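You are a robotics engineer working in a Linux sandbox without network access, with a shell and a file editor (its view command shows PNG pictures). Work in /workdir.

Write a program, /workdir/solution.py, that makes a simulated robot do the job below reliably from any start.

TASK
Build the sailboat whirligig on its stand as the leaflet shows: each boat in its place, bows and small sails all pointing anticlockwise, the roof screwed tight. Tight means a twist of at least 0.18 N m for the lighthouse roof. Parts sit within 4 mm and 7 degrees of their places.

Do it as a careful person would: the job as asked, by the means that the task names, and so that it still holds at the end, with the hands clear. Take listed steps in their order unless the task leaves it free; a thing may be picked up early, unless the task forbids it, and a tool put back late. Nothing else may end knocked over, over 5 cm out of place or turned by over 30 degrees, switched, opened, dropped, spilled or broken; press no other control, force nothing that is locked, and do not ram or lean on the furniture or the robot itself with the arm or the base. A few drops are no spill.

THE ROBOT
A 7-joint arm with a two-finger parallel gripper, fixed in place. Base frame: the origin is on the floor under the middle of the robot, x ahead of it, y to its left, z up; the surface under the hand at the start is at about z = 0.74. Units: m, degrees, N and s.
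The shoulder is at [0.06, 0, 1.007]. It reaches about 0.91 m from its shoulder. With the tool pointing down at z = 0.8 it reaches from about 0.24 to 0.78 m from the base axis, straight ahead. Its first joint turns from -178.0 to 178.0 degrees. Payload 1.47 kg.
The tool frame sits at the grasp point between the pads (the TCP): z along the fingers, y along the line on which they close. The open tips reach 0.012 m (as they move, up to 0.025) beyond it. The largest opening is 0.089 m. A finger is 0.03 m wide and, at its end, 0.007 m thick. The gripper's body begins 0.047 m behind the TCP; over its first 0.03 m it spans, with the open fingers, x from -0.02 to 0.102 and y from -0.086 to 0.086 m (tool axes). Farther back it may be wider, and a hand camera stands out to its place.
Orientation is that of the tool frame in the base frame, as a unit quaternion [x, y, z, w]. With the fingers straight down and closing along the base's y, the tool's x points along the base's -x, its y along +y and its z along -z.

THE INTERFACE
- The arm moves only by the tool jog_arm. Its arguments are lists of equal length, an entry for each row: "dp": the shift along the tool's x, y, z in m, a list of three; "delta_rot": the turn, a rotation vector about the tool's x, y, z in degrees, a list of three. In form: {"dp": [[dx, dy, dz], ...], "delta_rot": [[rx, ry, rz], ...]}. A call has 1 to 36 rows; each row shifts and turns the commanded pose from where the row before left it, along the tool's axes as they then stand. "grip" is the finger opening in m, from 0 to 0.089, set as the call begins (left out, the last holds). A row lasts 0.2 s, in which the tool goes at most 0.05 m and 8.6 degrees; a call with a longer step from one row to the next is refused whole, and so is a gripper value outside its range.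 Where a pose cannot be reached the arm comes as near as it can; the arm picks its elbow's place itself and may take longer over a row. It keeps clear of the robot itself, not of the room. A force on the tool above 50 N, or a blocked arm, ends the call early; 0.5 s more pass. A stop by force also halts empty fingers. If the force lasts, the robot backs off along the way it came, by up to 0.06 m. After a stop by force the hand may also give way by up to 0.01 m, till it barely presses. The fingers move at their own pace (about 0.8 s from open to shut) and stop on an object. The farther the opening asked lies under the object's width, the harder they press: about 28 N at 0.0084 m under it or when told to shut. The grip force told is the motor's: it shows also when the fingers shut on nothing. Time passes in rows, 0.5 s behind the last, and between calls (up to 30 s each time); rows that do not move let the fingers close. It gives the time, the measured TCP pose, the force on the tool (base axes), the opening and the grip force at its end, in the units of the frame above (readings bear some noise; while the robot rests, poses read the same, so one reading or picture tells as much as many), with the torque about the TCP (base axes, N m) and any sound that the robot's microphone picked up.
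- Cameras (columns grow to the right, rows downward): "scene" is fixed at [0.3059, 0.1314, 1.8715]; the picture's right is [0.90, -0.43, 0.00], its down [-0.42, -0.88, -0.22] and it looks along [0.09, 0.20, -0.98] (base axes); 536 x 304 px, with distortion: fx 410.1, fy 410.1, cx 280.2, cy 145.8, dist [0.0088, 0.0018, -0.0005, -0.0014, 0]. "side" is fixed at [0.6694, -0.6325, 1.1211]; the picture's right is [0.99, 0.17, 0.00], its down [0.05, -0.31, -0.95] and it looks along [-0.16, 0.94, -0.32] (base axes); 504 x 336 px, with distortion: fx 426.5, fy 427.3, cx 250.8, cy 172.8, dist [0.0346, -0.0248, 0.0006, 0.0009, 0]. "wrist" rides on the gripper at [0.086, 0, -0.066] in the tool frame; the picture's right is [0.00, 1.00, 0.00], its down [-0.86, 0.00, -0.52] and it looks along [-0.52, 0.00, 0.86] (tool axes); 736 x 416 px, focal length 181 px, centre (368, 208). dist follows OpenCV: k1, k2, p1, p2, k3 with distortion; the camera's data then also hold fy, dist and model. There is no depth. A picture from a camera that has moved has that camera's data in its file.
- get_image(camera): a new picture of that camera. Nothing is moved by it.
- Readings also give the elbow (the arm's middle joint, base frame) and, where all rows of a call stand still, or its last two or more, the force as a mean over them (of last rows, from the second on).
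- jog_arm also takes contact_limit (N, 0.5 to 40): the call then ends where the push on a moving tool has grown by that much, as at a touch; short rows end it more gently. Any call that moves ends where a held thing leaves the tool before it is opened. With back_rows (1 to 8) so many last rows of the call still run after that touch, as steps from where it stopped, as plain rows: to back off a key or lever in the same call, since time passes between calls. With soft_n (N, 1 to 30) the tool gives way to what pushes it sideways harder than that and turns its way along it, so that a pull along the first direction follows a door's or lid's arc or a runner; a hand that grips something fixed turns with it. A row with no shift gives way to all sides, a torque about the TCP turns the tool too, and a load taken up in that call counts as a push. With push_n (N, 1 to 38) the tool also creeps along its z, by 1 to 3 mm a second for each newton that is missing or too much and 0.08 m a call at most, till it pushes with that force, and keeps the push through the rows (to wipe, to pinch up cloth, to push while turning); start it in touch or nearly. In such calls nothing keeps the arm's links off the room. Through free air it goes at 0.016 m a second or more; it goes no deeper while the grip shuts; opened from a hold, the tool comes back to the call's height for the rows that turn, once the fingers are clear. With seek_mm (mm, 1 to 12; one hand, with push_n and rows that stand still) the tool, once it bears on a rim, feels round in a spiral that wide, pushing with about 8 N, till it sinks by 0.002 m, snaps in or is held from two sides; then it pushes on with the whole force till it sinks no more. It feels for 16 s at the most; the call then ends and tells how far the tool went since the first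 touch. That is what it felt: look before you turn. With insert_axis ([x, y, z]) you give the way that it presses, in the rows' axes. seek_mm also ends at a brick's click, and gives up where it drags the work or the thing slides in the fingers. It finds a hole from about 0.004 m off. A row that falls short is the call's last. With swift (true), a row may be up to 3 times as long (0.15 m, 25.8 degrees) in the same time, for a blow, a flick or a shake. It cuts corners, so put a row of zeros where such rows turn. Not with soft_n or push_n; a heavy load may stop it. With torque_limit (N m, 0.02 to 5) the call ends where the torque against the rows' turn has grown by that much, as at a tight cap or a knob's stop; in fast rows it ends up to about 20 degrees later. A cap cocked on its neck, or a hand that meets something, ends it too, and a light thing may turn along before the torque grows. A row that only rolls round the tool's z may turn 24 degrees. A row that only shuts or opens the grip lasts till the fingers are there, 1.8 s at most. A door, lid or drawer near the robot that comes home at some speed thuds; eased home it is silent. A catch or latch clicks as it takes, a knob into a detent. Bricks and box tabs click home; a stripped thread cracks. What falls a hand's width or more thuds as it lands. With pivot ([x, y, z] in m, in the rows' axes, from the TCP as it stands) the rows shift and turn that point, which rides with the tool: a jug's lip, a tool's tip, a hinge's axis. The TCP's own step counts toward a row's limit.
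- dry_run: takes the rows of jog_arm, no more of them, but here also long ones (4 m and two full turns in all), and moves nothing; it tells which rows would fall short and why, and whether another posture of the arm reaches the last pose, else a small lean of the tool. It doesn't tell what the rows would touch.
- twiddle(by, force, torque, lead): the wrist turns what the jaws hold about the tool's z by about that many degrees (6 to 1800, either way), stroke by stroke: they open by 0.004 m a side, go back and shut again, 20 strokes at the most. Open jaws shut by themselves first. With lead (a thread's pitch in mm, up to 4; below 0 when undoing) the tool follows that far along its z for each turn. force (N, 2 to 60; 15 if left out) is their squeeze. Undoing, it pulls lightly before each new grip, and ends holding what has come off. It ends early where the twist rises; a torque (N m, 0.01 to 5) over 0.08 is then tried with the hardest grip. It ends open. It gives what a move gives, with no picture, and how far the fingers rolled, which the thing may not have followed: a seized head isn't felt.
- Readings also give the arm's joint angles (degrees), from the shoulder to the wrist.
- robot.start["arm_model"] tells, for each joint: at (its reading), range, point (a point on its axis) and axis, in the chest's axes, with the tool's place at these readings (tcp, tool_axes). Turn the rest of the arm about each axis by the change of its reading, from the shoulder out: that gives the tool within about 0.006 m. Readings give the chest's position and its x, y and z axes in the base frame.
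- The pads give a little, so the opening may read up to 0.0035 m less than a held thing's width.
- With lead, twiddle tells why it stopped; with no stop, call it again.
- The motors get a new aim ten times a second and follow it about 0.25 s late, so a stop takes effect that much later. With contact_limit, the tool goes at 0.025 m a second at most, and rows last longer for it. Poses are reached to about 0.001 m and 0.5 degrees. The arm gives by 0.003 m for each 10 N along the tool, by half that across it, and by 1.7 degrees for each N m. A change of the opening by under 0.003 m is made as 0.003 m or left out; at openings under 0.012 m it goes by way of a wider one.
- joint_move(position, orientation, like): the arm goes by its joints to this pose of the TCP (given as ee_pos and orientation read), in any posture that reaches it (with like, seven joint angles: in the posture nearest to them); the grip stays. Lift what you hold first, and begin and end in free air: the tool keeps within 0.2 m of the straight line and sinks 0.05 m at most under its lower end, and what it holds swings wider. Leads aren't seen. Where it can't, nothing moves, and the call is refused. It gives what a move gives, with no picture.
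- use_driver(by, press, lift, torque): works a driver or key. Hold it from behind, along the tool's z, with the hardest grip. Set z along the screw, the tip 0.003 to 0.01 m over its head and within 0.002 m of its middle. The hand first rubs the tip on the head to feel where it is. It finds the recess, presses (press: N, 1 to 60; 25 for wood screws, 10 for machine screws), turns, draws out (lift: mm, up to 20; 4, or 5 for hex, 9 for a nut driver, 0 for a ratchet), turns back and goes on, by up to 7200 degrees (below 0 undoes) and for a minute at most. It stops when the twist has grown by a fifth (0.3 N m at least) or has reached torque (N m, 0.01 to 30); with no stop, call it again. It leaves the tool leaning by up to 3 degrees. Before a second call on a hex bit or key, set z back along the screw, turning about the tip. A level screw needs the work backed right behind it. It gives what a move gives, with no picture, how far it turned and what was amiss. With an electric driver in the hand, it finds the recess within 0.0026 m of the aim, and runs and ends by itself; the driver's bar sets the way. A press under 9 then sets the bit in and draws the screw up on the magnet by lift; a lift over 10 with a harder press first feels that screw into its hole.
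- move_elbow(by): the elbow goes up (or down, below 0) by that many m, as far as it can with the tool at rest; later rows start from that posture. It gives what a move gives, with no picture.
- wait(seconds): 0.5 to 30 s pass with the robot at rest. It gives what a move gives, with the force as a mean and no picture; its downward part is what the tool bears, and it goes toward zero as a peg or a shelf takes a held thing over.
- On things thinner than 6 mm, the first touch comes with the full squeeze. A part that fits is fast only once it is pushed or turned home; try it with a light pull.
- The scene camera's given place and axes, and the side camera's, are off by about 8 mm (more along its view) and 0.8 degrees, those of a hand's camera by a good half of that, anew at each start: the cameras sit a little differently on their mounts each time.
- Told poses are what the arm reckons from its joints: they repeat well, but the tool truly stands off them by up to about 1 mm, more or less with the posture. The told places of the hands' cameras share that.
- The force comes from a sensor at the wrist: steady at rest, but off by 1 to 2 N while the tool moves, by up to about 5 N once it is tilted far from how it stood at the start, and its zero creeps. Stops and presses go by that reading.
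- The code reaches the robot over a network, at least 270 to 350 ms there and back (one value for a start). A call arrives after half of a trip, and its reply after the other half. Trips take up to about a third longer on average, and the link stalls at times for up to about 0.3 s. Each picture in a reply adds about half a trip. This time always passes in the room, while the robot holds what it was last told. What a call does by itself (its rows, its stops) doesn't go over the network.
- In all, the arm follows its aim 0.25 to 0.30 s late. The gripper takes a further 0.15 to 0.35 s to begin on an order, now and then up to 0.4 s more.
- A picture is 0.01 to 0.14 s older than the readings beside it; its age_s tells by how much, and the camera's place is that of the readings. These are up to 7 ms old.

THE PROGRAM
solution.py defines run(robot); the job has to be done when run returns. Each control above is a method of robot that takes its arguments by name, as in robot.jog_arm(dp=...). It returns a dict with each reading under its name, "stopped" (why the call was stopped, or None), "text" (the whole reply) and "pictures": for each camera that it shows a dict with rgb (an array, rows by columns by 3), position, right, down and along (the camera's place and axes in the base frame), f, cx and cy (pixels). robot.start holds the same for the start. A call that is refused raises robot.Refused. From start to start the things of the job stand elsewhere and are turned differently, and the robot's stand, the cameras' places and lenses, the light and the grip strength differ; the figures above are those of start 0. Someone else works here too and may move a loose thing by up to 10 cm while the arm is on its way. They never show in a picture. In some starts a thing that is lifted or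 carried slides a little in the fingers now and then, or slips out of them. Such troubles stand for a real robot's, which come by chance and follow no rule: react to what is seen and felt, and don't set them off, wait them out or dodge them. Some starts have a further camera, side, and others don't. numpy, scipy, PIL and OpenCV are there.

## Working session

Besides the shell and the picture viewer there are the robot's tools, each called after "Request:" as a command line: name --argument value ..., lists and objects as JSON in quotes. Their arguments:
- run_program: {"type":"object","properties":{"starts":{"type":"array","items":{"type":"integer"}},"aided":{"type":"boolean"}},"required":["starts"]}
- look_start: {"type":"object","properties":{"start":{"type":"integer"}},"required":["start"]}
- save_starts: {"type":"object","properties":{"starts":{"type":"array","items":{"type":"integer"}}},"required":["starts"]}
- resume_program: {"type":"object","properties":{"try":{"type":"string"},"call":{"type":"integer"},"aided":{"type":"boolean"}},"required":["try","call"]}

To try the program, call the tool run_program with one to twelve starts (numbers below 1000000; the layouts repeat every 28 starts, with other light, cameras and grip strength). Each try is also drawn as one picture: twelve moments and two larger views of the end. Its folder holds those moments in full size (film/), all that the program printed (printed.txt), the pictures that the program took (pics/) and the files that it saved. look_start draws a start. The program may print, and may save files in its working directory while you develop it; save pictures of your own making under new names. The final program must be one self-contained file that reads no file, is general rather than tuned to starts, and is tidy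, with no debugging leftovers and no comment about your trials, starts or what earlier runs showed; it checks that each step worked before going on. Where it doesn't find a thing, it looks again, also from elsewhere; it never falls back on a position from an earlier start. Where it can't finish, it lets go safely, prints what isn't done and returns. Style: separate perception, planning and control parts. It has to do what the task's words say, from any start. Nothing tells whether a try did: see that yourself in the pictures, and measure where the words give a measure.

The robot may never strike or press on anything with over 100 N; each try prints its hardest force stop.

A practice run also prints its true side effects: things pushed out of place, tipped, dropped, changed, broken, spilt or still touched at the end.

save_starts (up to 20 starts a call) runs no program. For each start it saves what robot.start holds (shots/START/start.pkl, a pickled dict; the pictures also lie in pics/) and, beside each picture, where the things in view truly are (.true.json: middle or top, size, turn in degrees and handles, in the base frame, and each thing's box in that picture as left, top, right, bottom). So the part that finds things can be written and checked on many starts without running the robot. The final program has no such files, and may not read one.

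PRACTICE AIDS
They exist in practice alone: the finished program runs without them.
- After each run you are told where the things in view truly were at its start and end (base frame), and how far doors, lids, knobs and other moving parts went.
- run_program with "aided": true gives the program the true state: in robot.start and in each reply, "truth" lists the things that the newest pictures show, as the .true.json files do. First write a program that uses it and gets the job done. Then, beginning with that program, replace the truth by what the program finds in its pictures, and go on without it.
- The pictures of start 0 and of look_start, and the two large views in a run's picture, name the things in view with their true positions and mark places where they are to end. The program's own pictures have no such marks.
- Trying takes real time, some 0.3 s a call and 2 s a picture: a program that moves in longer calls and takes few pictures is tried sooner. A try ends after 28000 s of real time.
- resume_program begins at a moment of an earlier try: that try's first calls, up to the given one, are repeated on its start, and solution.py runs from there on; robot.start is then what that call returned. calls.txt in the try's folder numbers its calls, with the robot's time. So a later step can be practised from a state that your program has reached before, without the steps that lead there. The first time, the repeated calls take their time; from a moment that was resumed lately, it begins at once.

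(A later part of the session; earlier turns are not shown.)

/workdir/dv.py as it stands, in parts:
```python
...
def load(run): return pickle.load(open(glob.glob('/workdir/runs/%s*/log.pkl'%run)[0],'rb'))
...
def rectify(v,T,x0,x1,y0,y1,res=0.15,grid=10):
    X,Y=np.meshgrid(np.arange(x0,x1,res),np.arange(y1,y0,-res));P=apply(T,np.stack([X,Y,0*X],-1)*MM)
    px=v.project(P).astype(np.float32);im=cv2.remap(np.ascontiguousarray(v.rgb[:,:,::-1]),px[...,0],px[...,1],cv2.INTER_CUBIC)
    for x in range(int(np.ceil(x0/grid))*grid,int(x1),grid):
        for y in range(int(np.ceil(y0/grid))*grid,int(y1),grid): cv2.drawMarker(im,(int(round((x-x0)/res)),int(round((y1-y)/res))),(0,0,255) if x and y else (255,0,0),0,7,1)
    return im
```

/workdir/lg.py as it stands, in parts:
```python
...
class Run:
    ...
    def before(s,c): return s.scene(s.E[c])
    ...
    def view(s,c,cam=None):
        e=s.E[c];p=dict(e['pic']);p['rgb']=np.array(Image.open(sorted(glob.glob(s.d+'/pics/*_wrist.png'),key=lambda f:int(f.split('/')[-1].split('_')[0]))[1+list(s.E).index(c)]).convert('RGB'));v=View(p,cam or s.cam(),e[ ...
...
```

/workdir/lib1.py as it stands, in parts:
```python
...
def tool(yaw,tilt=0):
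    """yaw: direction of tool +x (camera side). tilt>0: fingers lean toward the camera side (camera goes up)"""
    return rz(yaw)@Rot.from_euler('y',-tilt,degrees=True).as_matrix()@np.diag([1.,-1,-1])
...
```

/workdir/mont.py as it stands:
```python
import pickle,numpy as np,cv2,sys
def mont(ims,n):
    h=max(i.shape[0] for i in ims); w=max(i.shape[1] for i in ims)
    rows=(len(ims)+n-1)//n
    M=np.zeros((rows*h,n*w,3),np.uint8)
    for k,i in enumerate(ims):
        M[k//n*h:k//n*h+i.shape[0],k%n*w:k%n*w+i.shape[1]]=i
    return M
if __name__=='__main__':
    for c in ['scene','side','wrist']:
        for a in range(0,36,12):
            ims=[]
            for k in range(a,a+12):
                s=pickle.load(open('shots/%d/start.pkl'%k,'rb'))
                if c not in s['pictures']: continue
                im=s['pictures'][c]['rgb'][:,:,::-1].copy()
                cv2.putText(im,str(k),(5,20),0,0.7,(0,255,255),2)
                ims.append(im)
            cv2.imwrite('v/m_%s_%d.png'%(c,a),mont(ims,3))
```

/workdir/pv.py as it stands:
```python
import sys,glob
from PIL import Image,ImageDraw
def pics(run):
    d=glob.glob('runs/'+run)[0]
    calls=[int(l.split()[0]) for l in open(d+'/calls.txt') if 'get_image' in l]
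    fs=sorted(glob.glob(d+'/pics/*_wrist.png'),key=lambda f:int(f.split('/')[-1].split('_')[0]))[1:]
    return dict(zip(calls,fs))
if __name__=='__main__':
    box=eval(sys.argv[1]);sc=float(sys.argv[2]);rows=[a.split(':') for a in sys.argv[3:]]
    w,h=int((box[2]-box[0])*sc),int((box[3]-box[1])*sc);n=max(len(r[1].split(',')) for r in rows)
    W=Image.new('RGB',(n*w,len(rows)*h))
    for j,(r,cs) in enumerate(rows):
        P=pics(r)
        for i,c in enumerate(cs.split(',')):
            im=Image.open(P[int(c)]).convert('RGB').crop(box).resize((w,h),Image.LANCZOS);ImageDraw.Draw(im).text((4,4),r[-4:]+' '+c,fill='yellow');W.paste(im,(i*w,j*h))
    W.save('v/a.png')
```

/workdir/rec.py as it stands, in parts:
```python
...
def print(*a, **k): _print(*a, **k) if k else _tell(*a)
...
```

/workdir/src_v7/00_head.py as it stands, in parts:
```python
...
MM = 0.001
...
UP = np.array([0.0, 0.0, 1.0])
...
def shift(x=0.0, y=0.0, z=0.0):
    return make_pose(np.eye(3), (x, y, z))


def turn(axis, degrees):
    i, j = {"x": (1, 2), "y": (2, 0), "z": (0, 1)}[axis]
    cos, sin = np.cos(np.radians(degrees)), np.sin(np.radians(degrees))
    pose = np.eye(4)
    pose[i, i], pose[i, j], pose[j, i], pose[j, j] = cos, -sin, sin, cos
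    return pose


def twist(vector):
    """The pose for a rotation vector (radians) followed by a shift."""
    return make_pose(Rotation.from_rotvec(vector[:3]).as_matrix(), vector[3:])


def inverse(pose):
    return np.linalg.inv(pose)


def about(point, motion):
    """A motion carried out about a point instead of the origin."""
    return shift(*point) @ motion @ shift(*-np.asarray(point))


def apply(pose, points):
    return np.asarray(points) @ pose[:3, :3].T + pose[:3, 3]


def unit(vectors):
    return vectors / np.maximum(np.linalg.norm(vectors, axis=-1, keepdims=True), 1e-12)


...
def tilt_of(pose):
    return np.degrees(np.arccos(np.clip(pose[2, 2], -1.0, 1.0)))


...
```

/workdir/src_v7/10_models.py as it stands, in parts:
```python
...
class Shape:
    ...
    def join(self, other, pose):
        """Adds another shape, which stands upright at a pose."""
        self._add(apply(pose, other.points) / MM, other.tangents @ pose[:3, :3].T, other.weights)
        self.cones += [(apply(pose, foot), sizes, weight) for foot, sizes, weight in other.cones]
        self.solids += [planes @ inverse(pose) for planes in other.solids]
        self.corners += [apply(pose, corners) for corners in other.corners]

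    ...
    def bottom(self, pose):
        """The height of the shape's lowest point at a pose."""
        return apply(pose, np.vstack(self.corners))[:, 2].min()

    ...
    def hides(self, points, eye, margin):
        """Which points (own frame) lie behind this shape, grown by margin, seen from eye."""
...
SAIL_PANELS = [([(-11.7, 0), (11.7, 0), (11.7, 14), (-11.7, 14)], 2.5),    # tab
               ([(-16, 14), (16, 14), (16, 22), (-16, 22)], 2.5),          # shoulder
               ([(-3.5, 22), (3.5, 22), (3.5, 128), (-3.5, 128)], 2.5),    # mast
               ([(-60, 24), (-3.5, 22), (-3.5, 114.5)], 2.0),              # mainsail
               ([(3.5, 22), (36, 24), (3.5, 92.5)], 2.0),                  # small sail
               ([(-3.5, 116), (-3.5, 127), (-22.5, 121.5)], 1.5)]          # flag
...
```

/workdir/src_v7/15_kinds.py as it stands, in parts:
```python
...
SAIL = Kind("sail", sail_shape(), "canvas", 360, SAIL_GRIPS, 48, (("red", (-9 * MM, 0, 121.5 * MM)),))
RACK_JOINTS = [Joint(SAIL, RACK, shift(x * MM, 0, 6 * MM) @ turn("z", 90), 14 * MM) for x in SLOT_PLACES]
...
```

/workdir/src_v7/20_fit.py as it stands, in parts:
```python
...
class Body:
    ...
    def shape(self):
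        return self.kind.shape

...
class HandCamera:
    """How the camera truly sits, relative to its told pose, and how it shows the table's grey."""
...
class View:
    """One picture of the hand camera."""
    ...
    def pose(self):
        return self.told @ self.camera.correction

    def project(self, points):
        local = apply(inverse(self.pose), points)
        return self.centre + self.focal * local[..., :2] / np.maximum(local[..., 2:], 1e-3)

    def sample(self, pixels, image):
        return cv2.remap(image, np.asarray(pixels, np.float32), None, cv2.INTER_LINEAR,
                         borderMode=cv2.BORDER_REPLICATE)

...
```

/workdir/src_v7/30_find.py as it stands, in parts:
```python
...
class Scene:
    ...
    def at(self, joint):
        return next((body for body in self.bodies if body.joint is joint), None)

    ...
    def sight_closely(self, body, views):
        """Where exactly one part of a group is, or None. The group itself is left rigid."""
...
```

View /workdir/v/a.png

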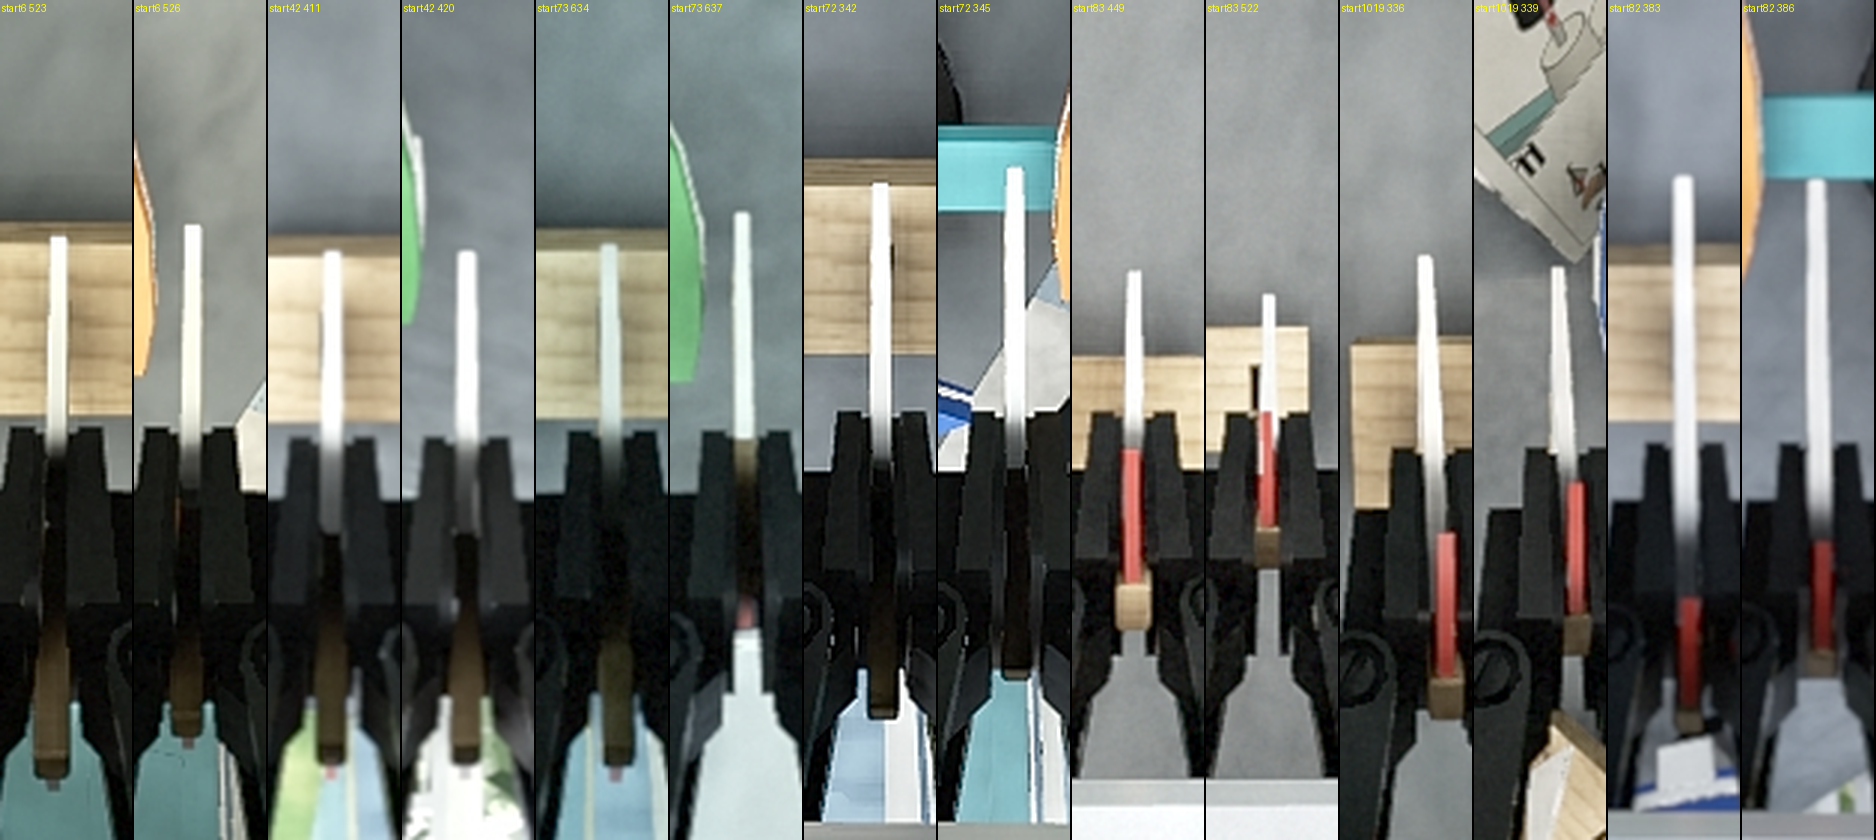

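```bash
cd /workdir && python3 pv.py "(346,90,390,370)" 3 048_start1019:397,402,472,640,643,648,718 && cp v/a.png v/b.png && python3 pv.py "(346,90,390,370)" 3 048_start1020:329,334,344,414,558,561,631 && python3 -c "
from PIL import Image
a,b=Image.open('v/b.png'),Image.open('v/a.png');W=Image.new('RGB',(a.width+b.width,a.height));W.paste(a,(0,0));W.paste(b,(a.width,0));W.point(lambda v:255*(v/255)**0.7).save('v/a.png')"; grep -n "def has_moved" -A4 src/*.py; sed -n '/^class Shape/,/^def /p' src/10_models.py
```

```text
src/00_head.py:96:def has_moved(before, after, distance=6 * MM, angle=5):
src/00_head.py-97-    return (np.linalg.norm(before[:3, 3] - after[:3, 3]) > distance
src/00_head.py-98-            or np.linalg.norm(rotation_between(before, after)) > angle)
src/00_head.py-99-
src/00_head.py-100-
class Shape:
    """A rigid thing: the edges a camera sees, convex solids, and points on its surface.

    underside is a shape with further edges, which count only for a camera that isn't well above.
    """

    def __init__(self, underside=None):
        self.underside = underside
        self.points = np.zeros((0, 3))
        self.tangents = np.zeros((0, 3))
        self.weights = np.zeros(0)
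        self.cones = []
        self.solids = []
        self.corners = []

    def _add(self, points, tangents, weight):
        self.points = np.vstack([self.points, points * MM])
        self.tangents = np.vstack([self.tangents, tangents])
        self.weights = np.append(self.weights, np.full(len(points), weight))

    def line(self, corners, weight=1.0, spacing=3.0):
        corners = np.array(corners, float)
        for start, end in zip(corners, corners[1:]):
            count = max(1, round(np.linalg.norm(end - start) / spacing))
            along = (np.arange(count)[:, None] + 1.0) / (count + 1)
            self._add(start + along * (end - start), np.tile(unit(end - start), (count, 1)), weight)
        return self

    def loop(self, outline, z, weight=1.0, spacing=3.0):
        return self.line([(x, y, z) for x, y in outline + outline[:1]], weight, spacing)

    def ring(self, r, z, x=0.0, weight=1.0):
        angle = np.linspace(0, 2 * np.pi, int(np.clip(2 * r, 16, 80)), endpoint=False)
        cos, sin, zero = np.cos(angle), np.sin(angle), 0 * angle
        self._add(np.c_[x + r * cos, r * sin, z + zero], np.c_[-sin, cos, zero], weight)
        return self

    def solid(self, corners):
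        corners = np.array(corners, float) * MM
        planes = np.unique(ConvexHull(corners).equations.round(7), axis=0)
        self.solids.append(planes)
        self.corners.append(corners)
        return self

    def prism(self, outline, bottom, top):
        return self.solid([(x, y, z) for x, y in outline for z in (bottom, top)])

    def cone(self, r0, z0, r1, z1, x=0.0, weight=1.0):
        """A truncated cone; its outline in a picture depends on where the camera is."""
        self.cones.append((np.array([x, 0, z0]) * MM, np.array([r0, r1, z1 - z0]) * MM, weight))
        angle = np.linspace(0, 2 * np.pi, 24 if r0 > 6 else 8, endpoint=False)
        return self.solid([(x + r * np.cos(a), r * np.sin(a), z)
                           for r, z in ((r0, z0), (r1, z1)) for a in angle])

    def join(self, other, pose):
        """Adds another shape, which stands upright at a pose."""
        self._add(apply(pose, other.points) / MM, other.tangents @ pose[:3, :3].T, other.weights)
        self.cones += [(apply(pose, foot), sizes, weight) for foot, sizes, weight in other.cones]
        self.solids += [planes @ inverse(pose) for planes in other.solids]
        self.corners += [apply(pose, corners) for corners in other.corners]

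    @cached_property
    def boxes(self):
        """The low and the high corner of a box round each solid."""
        return np.array([(corners.min(0), corners.max(0)) for corners in self.corners])

    @cached_property
    def middle(self):
        return (self.boxes[:, 0].min(0) + self.boxes[:, 1].max(0)) / 2

    @cached_property
    def extent(self):
        return np.linalg.norm(np.vstack(self.corners) - self.middle, axis=1).max()

    @cached_property
    def skin(self):
        """Points on the surface, some millimetres apart."""
        points, spacing = list(self.corners), max(5 * MM, self.extent / 20)
        for planes, (low, high) in zip(self.solids, self.boxes):
            counts = np.ceil((high - low) / spacing).astype(int) + 1
            grid = np.stack(np.meshgrid(*map(np.linspace, low, high, counts)), -1).reshape(-1, 3)
            depth = (grid @ planes[:, :3].T + planes[:, 3]).max(1)
            points.append(grid[(depth < 0.3 * MM) & (depth > -0.8 * spacing)])
        return np.vstack(points)

    def bottom(self, pose):
        """The height of the shape's lowest point at a pose."""
        return apply(pose, np.vstack(self.corners))[:, 2].min()

    def distance(self, pose, points, far=0.04):
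        """About how far the nearest of the points lies from the shape at a pose; far at most."""
        local = apply(inverse(pose), points)
        local = local[np.linalg.norm(local - self.middle, axis=1) < self.extent + far]
        return min((local @ planes[:, :3].T + planes[:, 3]).max(1).min(initial=far) for planes in self.solids)

    def edges_from(self, eye):
        """Edge points, their directions and weights, for a camera at eye (own frame)."""
        found = [(self.points, self.tangents, self.weights)]
        if self.underside and eye[2] < 0.04:
            found.append(self.underside.edges_from(eye))
        for foot, (r0, r1, height), weight in self.cones:
            x, y, z = eye - foot
            cosine = (r0 + (r1 - r0) * z / height) / max(np.hypot(x, y), 1e-6)
            if abs(cosine) > 0.97:
                continue
            count = int(np.clip(height / (3 * MM), 2, 24))
            along = (np.arange(count)[:, None] + 0.5) / count
            for side in (-1, 1):
                angle = np.arctan2(y, x) + side * np.arccos(cosine)
                out = np.array([np.cos(angle), np.sin(angle), 0.0])
                low, high = foot + r0 * out, foot + r1 * out + height * UP
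                found.append((low + along * (high - low), np.tile(unit(high - low), (count, 1)),
                              np.full(count, weight)))
        return [np.concatenate(column) for column in zip(*found)]

    def hides(self, points, eye, margin):
        """Which points (own frame) lie behind this shape, grown by margin, seen from eye."""
        hidden = np.zeros(len(points), bool)
        if np.all(np.linalg.norm(np.cross(unit(points - eye), self.middle - eye), axis=1)
                  > self.extent + margin):
            return hidden
        for planes in self.solids:
            outside = points @ planes[:, :3].T + planes[:, 3] - margin
            rate = (eye - points) @ planes[:, :3].T
            crossing = -outside / np.where(np.abs(rate) < 1e-12, 1e-12, rate)
            enter = np.where(rate < 0, crossing, 0.0).max(1)
            leave = np.where(rate >= 0, crossing, 1.0).min(1)
            hidden |= np.maximum(enter, 0.0) < np.minimum(leave, 1.0)
        return hidden


def rectangle(x0, x1, half_width):
```

View /workdir/v/a.png

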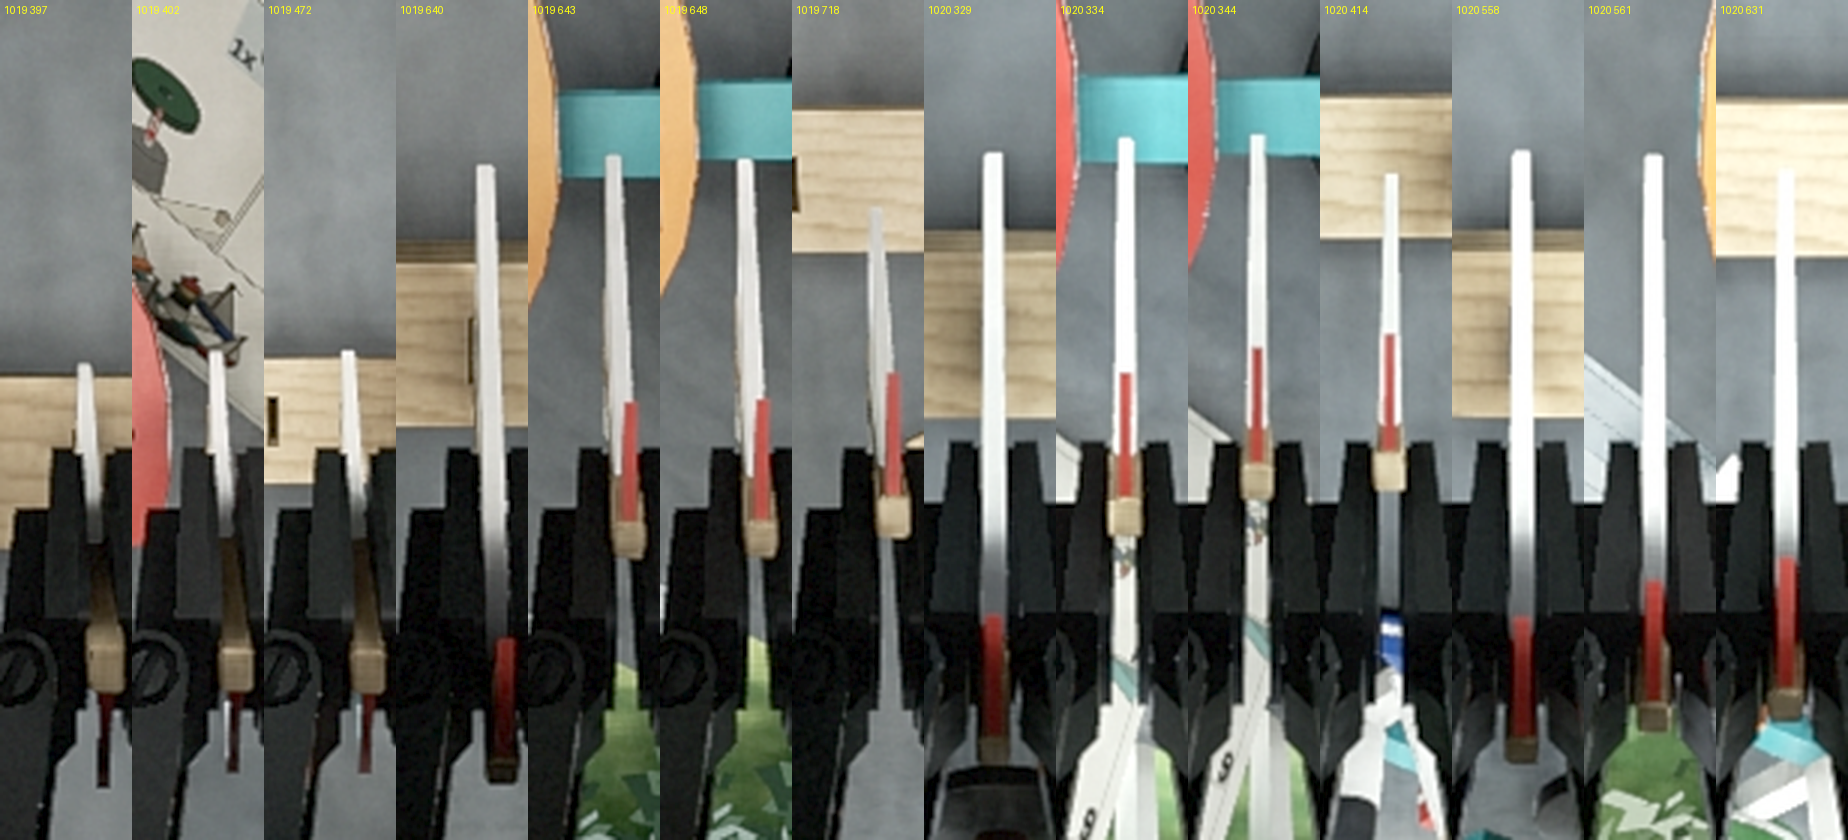

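```bash
cd /workdir && export OMP_NUM_THREADS=1 OPENBLAS_NUM_THREADS=1 && cat > hs4.py <<'E'
# collects sequences: seize view, then (view, gauge) pairs, for edge-on sails
from lg import *
import re
seqs=[]
for d in sorted(glob.glob('runs/0[3-4]*')):
    if not os.path.exists(d+'/log.pkl') or not os.path.isdir(d+'/pics') or not os.path.exists(d+'/trace.txt'): continue
    G={int(l.split()[0]):float(l.split()[3]) for l in open(d+'/trace.txt') if re.match(r'\s*\d+\s+[\d.]+\s+gauge',l)}
    TP=[(int(l.split()[0]),int(l.split()[4])) for l in open(d+'/trace.txt') if 'down taps' in l]
    if not G: continue
    R=Run(d.split('/')[-1]);ks=list(R.E);cur=None
    for i,c in enumerate(ks):
        e=R.E[c];h=[b for b in e['bodies'] if b[2] and b[0]=='sail']
        if not h: cur=None;continue
        if abs(h[0][1][1,1])<0.7: continue
        g=[G[k] for k in G if c<k<(ks[i+1] if i+1<len(ks) else 1e9)]
        if not g or not e['truth']: continue
        def pack(c):
            v=R.view(c);p=dict(R.E[c]['pic']);p['rgb']=v.rgb;return p,R.E[c]['opening']
        if cur is None:
            j=max(k for k in range(i) if not any(b[2] for b in R.E[ks[k]]['bodies']))
            cur=dict(run=d.split('/')[-1],seize=pack(ks[j]),pose=h[0][1],seen=e['seen'],error=e['error'],grey=e['grey'],steps=[]);seqs.append(cur)
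        v=R.view(c);m=apply(v.tool@h[0][1],SAIL.shape.middle)
        t=min([t for t in e['truth'] if 'sail' in t['name'] and 'leaf' not in t['name']],key=lambda t:np.linalg.norm(t['centre']-m))
        cur['steps'].append(dict(call=c,pic=pack(c),pose=h[0][1],gauge=g[0]*MM,truth=t,taps=next((n for k,n in TP if k>c),None)))
pickle.dump(seqs,open('hs4.pkl','wb'));print(len(seqs),sum(len(s['steps']) for s in seqs))
print(Counter(s['steps'][0]['taps'] for s in seqs if abs(s['steps'][0]['gauge'])<0.002), [(round(s['steps'][0]['gauge']/MM,1),s['steps'][0]['taps']) for s in seqs if abs(s['steps'][0]['gauge'])>=0.002])
g=np.array([s['steps'][0]['gauge']/MM for s in seqs]);g=g[abs(g)<2];print(g.mean(),g.std())
E
python3 hs4.py; ls -la hs4.pkl
```

```text
149 158
Counter({1: 86, 2: 28, 4: 5, 3: 5, 9: 4, 11: 2, 5: 1, 52: 1, 8: 1, 7: 1}) [(3.6, 1), (6.0, 3), (5.4, 3), (27.8, 1), (23.9, 1), (2.2, 3), (4.2, 10), (6.4, 22), (2.8, 30), (4.3, 27), (4.6, 1), (2.2, 2), (4.5, 2), (8.4, 30), (3.9, 5)]
-0.2529850746268657 0.3338357578361986
-rw-r--r-- 1 agent agent 282213261 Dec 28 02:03 hs4.pkl
```

```bash
cd /workdir && export OMP_NUM_THREADS=1 OPENBLAS_NUM_THREADS=1 && cat > hs5.py <<'E'
from dv import *
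import sys
S=pickle.load(open('hs4.pkl','rb'))
# ends: (x,z) of the corners that show edge on
ENDS=np.array([(-60,0,24),(36,0,24),(-22.5,0,121.5),(-3.5,0,127),(-3.5,0,128),(3.5,0,128)])*MM
ENDS=ENDS[[0,1,2,4,5]]
def rows(view,pose):
    return view.project(apply(view.tool@pose,ENDS))
def visible(view,pose):
    eye=apply(inverse(view.tool@pose),view.pose[:3,3]);return ~SAIL.shape.hides(ENDS,eye,-0.25*MM)
def slope(view):
    L=np.log(view.image+12)
    return np.linalg.norm(cv2.Sobel(L,-1,0,1,ksize=3),axis=2)/8
def show(view,pose,name):
    px=rows(view,pose);v=visible(view,pose);g=slope(view);out=[]
    for p,ok in zip(px,v):
        if not ok: out.append('      -      ');continue
        st=np.arange(-4,4.01,0.1);pr=view.sample((p+st[:,None]*(0,1))[None],g)[0];k=(pr*np.exp(-0.5*(st/4)**2)).argmax();out.append('%5.0f%+5.1f/%.2f'%(p[1],st[k],pr[k]))
    print(name,' '.join(out))
if __name__=='__main__':
  for s in S[::4]:
    cam=HandCamera();cam.error=s['error'];cam.correction=twist(cam.error);cam.grey=s['grey']
    v0=View(s['seize'][0],cam,s['seize'][1]);t=s['steps'][0];v1=View(t['pic'][0],cam,t['pic'][1])
    n='%-14s %5s %3.0f '%(s['run'],'bow' if s['pose'][0,0]>0 else 'stern',180-tilt_of(s['pose']))
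    show(v0,s['pose'],n+'     ');show(v1,s['pose'],' '*len(n)+'%5.1f'%(t['gauge']/MM))
E
python3 hs5.py | head -80
```

```text
033_start63    stern  42         198 -0.5/0.46   289 -0.3/0.72   223 +0.4/0.60   259 +0.2/0.42   273 +0.6/0.33
                           1.4   198 -0.5/0.73   289 -0.3/0.51   223 +0.4/0.34   259 +0.2/0.46   273 +0.6/0.32
033_start64    stern   0         146 -0.9/0.61       -         295 +2.2/0.51   336 -2.2/0.60   344 +0.0/0.49
                          -0.0   146 +0.1/0.52       -         295 +1.1/0.46   336 +0.8/0.48   344 -1.0/1.19
033_start65    stern  20         165 +0.5/0.25       -         241 +1.7/0.21   287 -1.4/0.31   301 -0.5/0.58
                          -0.3   165 +0.5/0.27       -         241 +1.7/0.19   287 -0.5/0.28   301 -0.5/0.30
033_start66    stern   0         139 +0.1/0.65       -         294 +2.6/0.27   339 +2.1/0.41   347 -0.1/0.97
                          -0.3   139 +0.1/0.38       -         294 +1.6/0.36   339 +2.0/0.64   347 -0.1/0.70
033_start67    stern  20         172 -0.1/0.48       -         258 +1.8/0.69   307 +0.3/0.27   321 +0.2/0.74
                          -0.4   172 -0.1/0.52       -         258 +1.8/0.36   307 -0.6/0.64   321 +0.2/0.61
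034_start62      bow   0             -         168 -0.2/0.54   341 +0.4/0.42   337 -0.8/0.63   328 -0.4/0.60
                           0.1       -         168 -0.2/0.76   341 +0.4/0.30   337 -0.8/0.59   328 -0.3/0.48
034_start68      bow   0             -         176 -0.1/0.65   348 -3.4/0.60   346 -0.7/0.63   338 +1.2/0.22
                          -0.1       -         176 -0.1/0.58   348 -2.5/0.31   346 +0.1/0.34   338 +1.2/0.56
034_start69      bow   0             -         166 +0.5/0.63   343 -3.5/0.81   339 -0.2/0.80   331 +0.4/0.65
                          -0.3       -         166 +0.5/0.69   343 -3.5/0.67   339 -1.1/0.77   331 +0.4/0.40
034_start70    stern   0         132 -0.4/0.50       -         291 +1.1/0.31   338 -1.1/0.30   347 -0.6/0.93
                          -0.3   132 -0.4/0.60       -         291 +1.6/0.27   338 -1.1/0.17   347 -1.5/1.21
034_start71    stern   0         128 -0.1/0.76       -         280 +3.4/0.34   325 +0.1/0.63   334 +1.5/0.93
                           0.0   128 -0.1/0.72       -         280 +3.5/0.51   325 +0.1/0.36   334 +1.5/1.43
034_start72      bow   0             -         164 +0.1/0.70   335 +1.7/0.25   330 -1.4/0.97   322 +0.1/0.17
                          -0.4       -         164 +0.1/0.77   335 +1.2/0.17   330 -1.4/1.03   322 +0.1/0.76
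038_start73      bow   0             -         170 +0.5/0.51   350 -4.0/0.66   348 -2.5/0.79   339 -1.3/0.27
                          27.8       -         170 +0.5/0.01   350 +3.3/0.01   348 +0.4/0.00   339 -2.3/0.01
038_start74    stern   0         139 -0.3/0.44       -         292 +2.6/0.63   338 -2.8/0.64   346 +0.8/0.67
                          -0.2   139 +0.2/0.48       -         292 +0.8/0.26   338 +1.2/0.24   346 -1.3/1.07
038_start75    stern   0         138 +0.2/0.60       -         283 +3.7/0.43   326 +1.4/0.18   334 +1.2/0.42
                          -0.5   138 +0.2/0.37       -         283 +3.3/0.29   326 -0.6/0.64   334 +1.2/1.09
038_start77    stern   0         138 -0.3/0.66       -         289 +2.8/0.45   333 -1.6/0.60   341 -0.8/0.78
                          -0.4   138 -0.3/0.50       -         289 +1.9/0.31   333 -1.7/0.62   341 -0.8/1.18
038_start78    stern   0         137 -0.5/0.60       -         286 +3.4/0.75   328 -1.0/0.41   336 +0.9/0.59
                          -0.4   137 +0.5/0.03       -         286 +3.4/0.71   328 -0.9/0.54   336 +0.9/0.45
038_start79    stern   0         139 +0.4/0.60       -         284 +2.5/0.38   326 +0.6/0.35   334 +0.5/1.36
                          -0.2   139 -0.5/0.00       -         284 +2.6/0.56   326 -0.4/0.86   334 +0.8/0.28
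038_start80      bow   0             -         165 -0.2/0.62   322 +0.7/0.19   316 -2.1/1.05   308 -0.9/0.24
                          -0.5       -         165 -0.2/0.74   322 +0.7/0.17   316 -2.1/0.86   308 -0.8/0.35
038_start81    stern   0         138 +0.1/0.52       -         277 +2.6/0.33   319 -0.6/0.19   327 -0.9/0.95
                          -0.5   138 +0.1/0.30       -         277 +2.6/0.51   319 +0.4/0.33   327 -0.9/0.91
038_start82    stern   0         147 +0.7/0.41       -         288 +0.9/0.37   327 +0.4/0.46   334 +1.9/1.35
                           6.4   147 +1.7/0.36       -         288 +0.1/0.10   327 +1.4/0.04   334 -1.1/0.03
038_start83      bow   0             -         167 -0.4/0.72   332 +0.8/0.25   327 -2.0/0.77   319 -0.7/0.29
                          -0.5       -         167 -0.4/0.79   332 +1.8/0.26   327 -2.0/0.67   319 -0.7/0.72
040_start76      bow   0             -         171 -0.2/0.52   348 +0.2/0.44   345 -2.0/0.79   337 -0.7/0.70
                          -0.4       -         171 -1.3/0.04   348 +3.1/0.03   345 -4.0/0.02   337 +3.2/0.03
042_start1010  stern   0         138 +0.2/0.51       -         301 +0.8/0.32   347 -2.3/0.27   355 -1.2/0.75
                          -0.2   138 +0.2/0.46       -         301 +2.7/0.32   347 -2.3/0.29   355 -1.2/1.16
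047_start1003  stern   0         146 -0.3/0.65       -         302 +4.0/0.30   343 +4.0/0.34   350 +3.7/1.08
                          -0.5   146 -0.3/0.85       -         302 +4.0/0.24   343 +2.0/0.47   350 +3.7/0.76
047_start1010  stern   0         136 +0.1/0.47       -         298 +1.8/0.44   345 +1.4/0.54   353 +0.3/0.48
                          -0.2   136 +2.1/0.02       -         298 +1.8/0.25   345 -1.9/0.55   353 -0.7/1.03
047_start84      bow   0             -         173 +0.7/0.69   339 -3.3/0.69   336 +0.0/0.70   328 +0.6/0.36
                          -0.5       -         173 +0.6/0.40   339 -3.3/0.87   336 -0.6/0.88   328 +0.6/0.58
047_start85    stern   1         145 -0.1/0.68       -         276 +2.4/0.33   314 +0.0/0.42   322 +1.0/1.31
                          -0.4   145 -0.1/0.46       -         276 +2.7/0.25   314 +0.0/0.34   322 +1.0/1.16
047_start86    stern   0         130 +0.0/0.33       -         288 +2.5/0.32   335 -0.4/0.38   344 +1.0/0.89
                          -0.5   130 +0.0/0.50       -         288 +3.0/0.32   335 -1.3/0.44   344 +1.0/0.61
047_start87    stern   0         145 +0.3/0.59       -         290 +1.2/0.25   329 -1.5/0.30   337 +0.0/1.09
                          -0.4   145 +0.3/0.01       -         290 +3.1/0.41   329 -1.4/0.18   337 +0.0/1.07
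047_start88    stern   0         142 -0.1/0.46       -         286 +3.4/0.36   327 +0.4/0.55   335 -3.6/0.20
                           2.2   142 +0.6/0.13       -         286 -3.5/0.20   327 +2.4/1.50   335 +1.5/0.55
047_start89      bow   0             -         172 +0.2/0.70   346 -2.9/1.36   343 -0.2/1.37   335 +0.8/0.26
                          -0.3       -         172 +0.1/0.84   346 -2.9/1.39   343 -0.2/1.38   335 +0.8/0.77
047_start90      bow   0             -         174 -0.1/0.75   341 +1.0/0.35   337 -0.9/0.86   329 -0.9/0.38
                           0.1       -         174 -0.1/0.92   341 +1.0/0.37   337 -0.9/0.96   329 +0.1/0.51
047_start91    stern   0         147 +0.1/0.39       -         287 +1.6/0.28   326 -0.7/0.34   333 +0.9/0.71
                          -0.4   147 +0.0/0.30       -         287 +2.6/0.33   326 -0.7/0.42   333 +0.9/0.18
049_start1013  stern   0         139 +0.7/0.55       -         281 +1.5/0.49   322 +1.8/0.29   330 -1.4/0.96
                          -0.4   139 +0.7/0.45       -         281 +2.2/0.26   322 -2.2/0.61   330 -1.5/1.07
049_start1016  stern   0         141 +0.3/0.66       -         276 +2.8/0.55   315 -1.4/0.28   323 -0.3/0.90
                          -0.2   141 +1.3/0.03       -         276 +2.8/0.36   315 -1.4/0.82   323 -0.3/0.59
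049_start1018  stern   0         136 +0.4/0.46       -         281 +2.9/0.49   324 -1.9/0.55   332 -0.2/1.04
                          -0.1   136 -0.5/0.48       -         281 +1.9/0.27   324 -1.9/0.72   332 -0.3/1.28
049_start1019  stern   0         143 +0.7/0.56       -         299 +2.0/0.26   342 -1.4/0.27   350 -0.2/1.15
                           0.0   143 -0.2/0.69       -         299 +1.9/0.36   342 -1.4/0.41   350 +0.8/0.28
049_start1020  stern   0         140 -0.2/0.59       -         296 +2.3/0.32   339 -2.4/0.25   347 -0.4/0.56
                          -0.5   140 -0.3/0.76       -         296 +2.3/0.42   339 -1.5/0.37   347 +2.6/0.21
```

```bash
cd /workdir && export OMP_NUM_THREADS=1 OPENBLAS_NUM_THREADS=1 && cat > hs6.py <<'E'
from dv import *
import sys
S=pickle.load(open('hs4.pkl','rb'))
TIPS=np.array([(-60,0,24),(36,0,24),(-21.3,0,121.2),(-3.5,0,128),(3.5,0,128)])*MM
WT=np.array([1.5,1.5,1,0.6,1])
def swing(view,pose,slide,sx=1.5,st=6.,sz=0.4,cap=0.25):
    pinch=apply(inverse(pose),(0,0,0.018))
    changes=[about(pinch+slide*UP,turn('y',a)) for a in np.arange(-20,20.1,0.25)]
    changes=[shift(z=-slide-SAIL.shape.bottom(c))@c for c in changes]
    steps=np.array(list(product(np.arange(-5,5.1,0.25),[0],np.arange(-1,1.1,0.25))))*MM
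    P=view.tool@pose
    seen=~SAIL.shape.hides(TIPS,apply(inverse(P@shift(z=-slide)),view.pose[:3,3]),-0.25*MM)
    pts=np.array([apply(c,TIPS[seen]) for c in changes])[:,None]+steps[:,None]
    g=np.linalg.norm(cv2.Sobel(cv2.GaussianBlur(np.log(view.image+12),(0,0),0.5),-1,0,1),axis=2)/8
    px=view.project(apply(P,pts));sl=view.sample(px.reshape(len(changes),-1,2),g).reshape(px.shape[:-1])
    angles=np.arange(-20,20.1,0.25)
    score=(sl/(sl+cap))@WT[seen]-0.1*np.log1p((angles[:,None]/st)**2*4+(steps[:,0]/MM/sx)**2)-0.1*(steps[:,2]/MM/sz)**2
    i,j=np.unravel_index(score.argmax(),score.shape)
    return shift(*steps[j])@changes[i],angles[i],steps[j]/MM,score.max(),sl[i,j]
if __name__=='__main__':
  E=[]
  for s in S:
    cam=HandCamera();cam.error=s['error'];cam.correction=twist(cam.error);cam.grey=s['grey']
    t=s['steps'][0];v=View(t['pic'][0],cam,t['pic'][1])
    C,a,st,sc,sl=swing(v,s['pose'],t['gauge']+0.25*MM)
    P=v.tool@s['pose'];true=apply(inverse(P),t['truth']['centre']);err=(apply(C,SAIL.shape.middle)-true)/MM;old=(SAIL.shape.middle-true)/MM
    if abs(t['gauge'])>2*MM or abs(a)>1.3 or t['truth']['tilt']>1: print('%-14s %5s %3.0f g%5.1f'%(s['run'],'bow' if s['pose'][0,0]>0 else 'stern',180-tilt_of(s['pose']),t['gauge']/MM),'a %5.1f true %d'%(a,t['truth']['tilt']),st[::2],'err',err[::2].round(1),sl.round(2),'taps',t['taps'])
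    else: E.append((a,err[0],old[0],C[0,3]/MM,t['taps']))
  E=np.array(E);print(len(E),E.mean(0),E.std(0));print([ (n,round(abs(E[E[:,4]==n,3]).mean(),2)) for n in (1,2,3,4,9,11)])
E
python3 hs6.py | head -60
```

```text
033_start64    stern   0 g -0.1 a  15.0 true 0 [-4.5  -0.25] err [-8.6  3.5] [0.52 0.13 0.59 0.21] taps 2
033_start64    stern   0 g  3.6 a   5.2 true 0 [4.75 0.  ] err [ 3.5 -1.9] [0.42 0.08 0.2  0.6 ] taps 1
033_start64    stern   0 g -0.2 a  20.0 true 0 [-3.5   0.25] err [-9.3  4.1] [0.82 0.03 0.3  0.42] taps 9
033_start65    stern   0 g -0.1 a  11.2 true 0 [-5.  -0.5] err [-9.   1.8] [0.41 0.15 0.32 0.2 ] taps 1
033_start66    stern   0 g -0.3 a  20.0 true 0 [-0.25 -0.5 ] err [-5.7  3.5] [0.6  0.08 0.81 0.68] taps 5
033_start67    stern   0 g  6.0 a  14.2 true 2 [-4.25  0.  ] err [-10.4   3.8] [0.82 0.12 0.42 0.04] taps 3
034_start70    stern   0 g -0.1 a  11.5 true 0 [-4.5 -0.5] err [-7.7  2.5] [0.72 0.08 0.72 0.17] taps 1
034_start71    stern   0 g -0.3 a   9.0 true 0 [-5.  0.] err [-7.8  3. ] [0.76 0.12 0.1  0.63] taps 1
034_start72      bow  10 g  5.4 a  -6.0 true 3 [2. 0.] err [ 4.6 -0.8] [0.53 0.72 0.87] taps 3
034_start72    stern  10 g -0.0 a   1.5 true 0 [0.75 0.  ] err [0.3 0.6] [0.31 0.63 0.62 0.56] taps 4
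038_start73      bow   0 g 27.8 a  -0.8 true 1 [-0.75  0.  ] err [ 1.4 -0.3] [0.58 0.38 0.09] taps 1
038_start74      bow  10 g 23.9 a   0.2 true 0 [-0.25  0.  ] err [-0.1 -0.3] [0.36 0.34 0.1 ] taps 1
038_start74    stern   0 g -0.1 a  16.2 true 0 [-4.   -0.25] err [-8.2  2.9] [0.4  0.16 0.9  0.34] taps 1
038_start75    stern   0 g  2.2 a  -0.2 true 2 [-0.5  0. ] err [-0.9  0.1] [0.   0.35 0.43 0.63] taps 3
038_start77    stern   0 g  4.2 a  -2.8 true 3 [-0.75 -0.25] err [-0.6 -0.4] [0.44 0.4  0.16 0.9 ] taps 10
038_start77    stern   0 g -0.6 a  20.0 true 0 [-2.  -0.5] err [-7.5  3.8] [0.79 0.04 0.81 0.37] taps 3
038_start78    stern   0 g -0.4 a  19.8 true 0 [-2.  -0.5] err [-7.3  3.4] [0.81 0.04 0.38 0.36] taps 2
038_start79    stern   0 g -0.2 a  11.8 true 0 [-5.  0.] err [-8.9  3.1] [0.82 0.03 0.05 0.23] taps 11
038_start81    stern  10 g -0.5 a   5.2 true 0 [-5.  0.] err [-7.   1.4] [0.48 0.2  0.73] taps 1
038_start82    stern   0 g  6.4 a  -5.2 true 3 [-2.25  0.  ] err [-1.4 -0.7] [0.32 0.17 0.3  0.46] taps 22
038_start83    stern  28 g  2.8 a   1.0 true 0 [0.75 0.  ] err [ 0.8 -3.2] [0.47 0.3  0.2 ] taps 30
038_start83    stern   0 g  4.3 a  -2.8 true 2 [-0.5  -0.25] err [ 0.6 -0.6] [0.44 0.28 0.26 0.83] taps 27
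040_start76      bow  10 g -0.6 a -19.5 true 0 [-5.    0.25] err [ 2.5 -3.7] [0.03 0.05 0.24] taps 2
040_start76    stern  10 g -0.3 a  -5.8 true 0 [-0.25  0.  ] err [ 2.3 -0.7] [0.74 0.05 0.02] taps 4
040_start76      bow   0 g -0.4 a   3.2 true 0 [4.25 0.  ] err [4.  0.9] [0.04 0.02 0.1 ] taps 1
040_start76    stern   0 g -0.4 a   1.8 true 0 [-3.5  0. ] err [-4.2  0.5] [0.61 0.03 0.03 0.01] taps 8
042_start1010  stern   0 g -0.1 a  20.0 true 0 [-1.5  -0.25] err [-7.2  4. ] [0.84 0.1  0.76 0.74] taps 1
047_start1003    bow   0 g -0.3 a  -1.8 true 0 [-1.  0.] err [-0.3 -0.3] [0.65 0.32 0.42] taps 1
047_start1010  stern   0 g -0.2 a  12.2 true 0 [-4.75 -0.25] err [-9.1  3. ] [0.8  0.06 0.35 0.4 ] taps 2
047_start84    stern  20 g  4.6 a  -1.8 true 2 [-0.75  0.  ] err [-1. -0.] [0.48 0.27 0.55] taps 1
047_start86    stern   1 g -0.5 a  12.8 true 0 [-4.25 -0.25] err [-7.7  3.7] [0.64 0.06 0.26 0.24] taps 2
047_start87    stern   0 g -0.4 a  20.0 true 0 [-3.75  0.  ] err [-10.    3.7] [0.64 0.04 0.9  0.84] taps 1
047_start88    stern  10 g -0.2 a   3.8 true 0 [-1.75  0.  ] err [-2.8  0.9] [0.76 0.39 0.49] taps 2
047_start88    stern  10 g -0.6 a  17.5 true 0 [-5.    0.25] err [-10.3   4.8] [0.96 0.03 0.82 0.63] taps 1
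047_start88    stern   0 g  2.2 a  -1.0 true 2 [0.5 0. ] err [0.2 0. ] [0.11 0.22 0.27 1.32] taps 2
047_start89    stern   0 g  4.5 a  -2.8 true 3 [-0.75 -0.25] err [-0.5 -1. ] [0.39 0.31 0.25 1.11] taps 2
047_start89    stern   0 g -0.3 a  18.5 true 0 [-3.75  0.  ] err [-9.1  4. ] [0.77 0.05 0.68 0.58] taps 1
049_start1013    bow   0 g -0.6 a   1.5 true 0 [0.5 0. ] err [-0.1  0.5] [0.6  0.43 0.47] taps 2
049_start1013  stern   0 g -0.7 a  -2.2 true 0 [-1.5  0. ] err [0.1 0.3] [0.38 0.15 0.45 1.07] taps 2
049_start1016  stern   0 g -0.2 a  16.5 true 0 [-3.5  -0.25] err [-8.8  3.3] [0.83 0.12 0.49 0.03] taps 1
049_start1019    bow  28 g -0.6 a  -3.5 true 0 [3.25 0.  ] err [6.  0.1] [0.3  0.58 0.69 0.12] taps 1
049_start1019  stern  20 g  8.4 a  -3.8 true 4 [-1.5  0. ] err [0.5 0.8] [0.84 0.13 0.67] taps 30
049_start1019    bow   0 g  3.9 a  -2.2 true 3 [0. 0.] err [-0.9  0. ] [0.66 0.51 0.69] taps 5
106 [ 0.125   0.1192  0.0953 -0.116   2.2075] [0.4081 0.5747 0.5852 0.4716 5.1738]
[(1, np.float64(0.37)), (2, np.float64(0.33)), (3, np.float64(0.36)), (4, np.float64(0.36)), (9, np.float64(0.44)), (11, np.float64(0.65))]
```

```bash
cd /workdir && export OMP_NUM_THREADS=1 OPENBLAS_NUM_THREADS=1 && python3 - <<'E'
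s=open('hs6.py').read()
s=s.replace("""    px=view.project(apply(P,pts));sl=view.sample(px.reshape(len(changes),-1,2),g).reshape(px.shape[:-1])
""","""    def at(y):
        px=view.project(apply(P,pts+(0,y*MM,0)));return view.sample(px.reshape(len(changes),-1,2),g).reshape(px.shape[:-1])
    sl=np.maximum(at(0)-(at(6)+at(-6))/2,0)
""").replace("sx=1.5,st=6.,sz=0.4,cap=0.25","sx=1.0,st=6.,sz=0.5,cap=0.2").replace("-0.1*np.log1p(","-0.2*np.log1p(").replace("slide,sx","slide,sx")
open('hs6.py','w').write(s)
E
python3 hs6.py | head -60
```

```text
033_start64    stern   0 g  3.6 a   2.2 true 0 [2.5  0.25] err [ 2.4 -2.7] [0.42 0.31 0.02 0.  ] taps 1
033_start64    stern   0 g -0.2 a   1.5 true 0 [-0.25 -0.25] err [-0.8 -0.1] [0.   0.3  0.   0.26] taps 9
033_start65      bow   0 g -0.2 a  -2.5 true 0 [-1.25  0.25] err [-0.4  0.2] [0.47 0.18 0.67] taps 4
033_start65    stern   0 g -0.1 a  -1.5 true 0 [-0.5  -0.25] err [-0.5 -1.3] [0.02 0.   0.36 0.94] taps 1
033_start66      bow   0 g  0.0 a  -2.5 true 0 [-1.5   0.25] err [-1.  -0.4] [0.56 0.03 0.5 ] taps 1
033_start67    stern   0 g  6.0 a  -2.2 true 2 [-0.25 -0.25] err [ 0.3 -0.3] [0.01 0.26 0.   0.39] taps 3
034_start62      bow   0 g -0.2 a  -3.0 true 0 [-2.25  0.25] err [-2.1 -0.2] [0.77 0.05 0.93] taps 1
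034_start70      bow   1 g -0.2 a  -2.0 true 0 [-1.25  0.25] err [-0.4  0.2] [0.59 0.14 0.61] taps 1
034_start72      bow  10 g  5.4 a  -1.8 true 3 [-0.5   0.25] err [ 0.  -0.2] [0.37 0.68 0.59] taps 3
038_start73      bow   0 g 27.8 a  -0.5 true 1 [-0.5   0.25] err [ 1.4 -0. ] [0.54 0.22 0.05] taps 1
038_start74      bow  10 g 23.9 a   0.2 true 0 [-0.25  0.  ] err [-0.1 -0.3] [0.36 0.31 0.08] taps 1
038_start75      bow   0 g -0.8 a  -3.0 true 0 [-1.5   0.25] err [-0.7 -0.7] [0.51 0.15 0.38] taps 1
038_start75    stern   0 g  2.2 a  -0.5 true 2 [ 0.   -0.25] err [-0.3 -0.2] [0.   0.34 0.37 0.54] taps 3
038_start77      bow   0 g -0.7 a  -2.2 true 0 [-0.5  0. ] err [-1.  -0.3] [0.67 0.16 0.05] taps 1
038_start77    stern   0 g  4.2 a  -2.8 true 3 [-0.5  -0.25] err [-0.3 -0.4] [0.44 0.42 0.07 0.77] taps 10
038_start82    stern   0 g  6.4 a  -5.5 true 3 [-1.75  0.  ] err [-0.7 -0.7] [0.03 0.14 0.26 0.4 ] taps 22
038_start83    stern  28 g  2.8 a   1.0 true 0 [0.75 0.  ] err [ 0.8 -3.2] [0.47 0.26 0.16] taps 30
038_start83    stern   0 g  4.3 a  -2.8 true 2 [-0.5  -0.25] err [ 0.6 -0.6] [0.43 0.25 0.22 0.77] taps 27
040_start76    stern   0 g -0.4 a   2.2 true 0 [-0.5  0. ] err [-1.4  0.7] [0.14 0.   0.02 0.  ] taps 8
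047_start1003    bow   0 g -0.3 a  -1.5 true 0 [-0.75  0.25] err [-0.1 -0.1] [0.64 0.21 0.26] taps 1
047_start84    stern  20 g  4.6 a  -2.0 true 2 [-0.5  -0.25] err [-0.7 -0.3] [0.45 0.25 0.5 ] taps 1
047_start87      bow   0 g -0.8 a  -2.0 true 0 [-1.25  0.25] err [-0.4 -0. ] [0.53 0.21 0.66] taps 1
047_start88    stern   0 g  2.2 a  -1.0 true 2 [0.   0.25] err [-0.3  0.3] [0.1  0.21 0.25 0.64] taps 2
047_start89    stern   0 g  4.5 a  -2.8 true 3 [-0.75 -0.25] err [-0.5 -1. ] [0.38 0.3  0.22 1.09] taps 2
049_start1013  stern   0 g -0.7 a  -2.0 true 0 [-1.25 -0.25] err [0.3 0. ] [0.38 0.11 0.38 1.01] taps 2
049_start1013  stern   0 g -0.4 a  -1.5 true 0 [-0.75 -0.25] err [-0.3 -0.9] [0.39 0.   0.27 0.9 ] taps 1
049_start1019  stern  20 g  8.4 a  -3.8 true 4 [-1.5  0. ] err [0.5 0.8] [0.75 0.08 0.62] taps 30
049_start1019    bow   0 g  3.9 a  -2.2 true 3 [0. 0.] err [-0.9  0. ] [0.64 0.32 0.61] taps 5
121 [ 0.2045  0.1326  0.1215 -0.2178  2.2727] [0.4372 0.579  0.5581 0.582  4.9225]
[(1, np.float64(0.45)), (2, np.float64(0.46)), (3, np.float64(0.34)), (4, np.float64(0.73)), (9, np.float64(0.31)), (11, np.float64(1.0))]
```

```bash
cd /workdir && export OMP_NUM_THREADS=1 OPENBLAS_NUM_THREADS=1 && cat > hs7.py <<'E'
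from lg import *
ims=[]
for r in ('047_start85','047_start87','047_start90','049_start1020'):
    R=Run(r);best=(0,)
    for c,e in R.E.items():
        if c<250: continue
        S=R.before(c);p=e['pic']
        for b in S.bodies:
            if b.kind is SAIL and not b.held and b.joint in RACK_JOINTS:
                eye=apply(inverse(b.pose),p['position'])-(-0.01,0,0.12);m=abs(unit(eye)[1])/np.linalg.norm(eye)
                if m>best[0] and unit(apply(b.pose,(0,0,.12))-p['position'])@p['along']>0.6: best=(m,c,b)
    _,c,b=best;v=R.view(c);S=R.before(c);P=S.sight_closely(b,[v]);P=b.pose if P is None else P
    im=rectify(v,P@turn('x',90),-40,20,85,140,0.12)
    for o,h in SAIL_PANELS: cv2.polylines(im,[np.int32([((x+40)/0.12,(140-z)/0.12) for x,z in o])],True,(255,0,255),1)
    ims.append(im)
cv2.imwrite('v/a.png',np.hstack(ims))
E
python3 hs7.py
```

```text
(no output)
```

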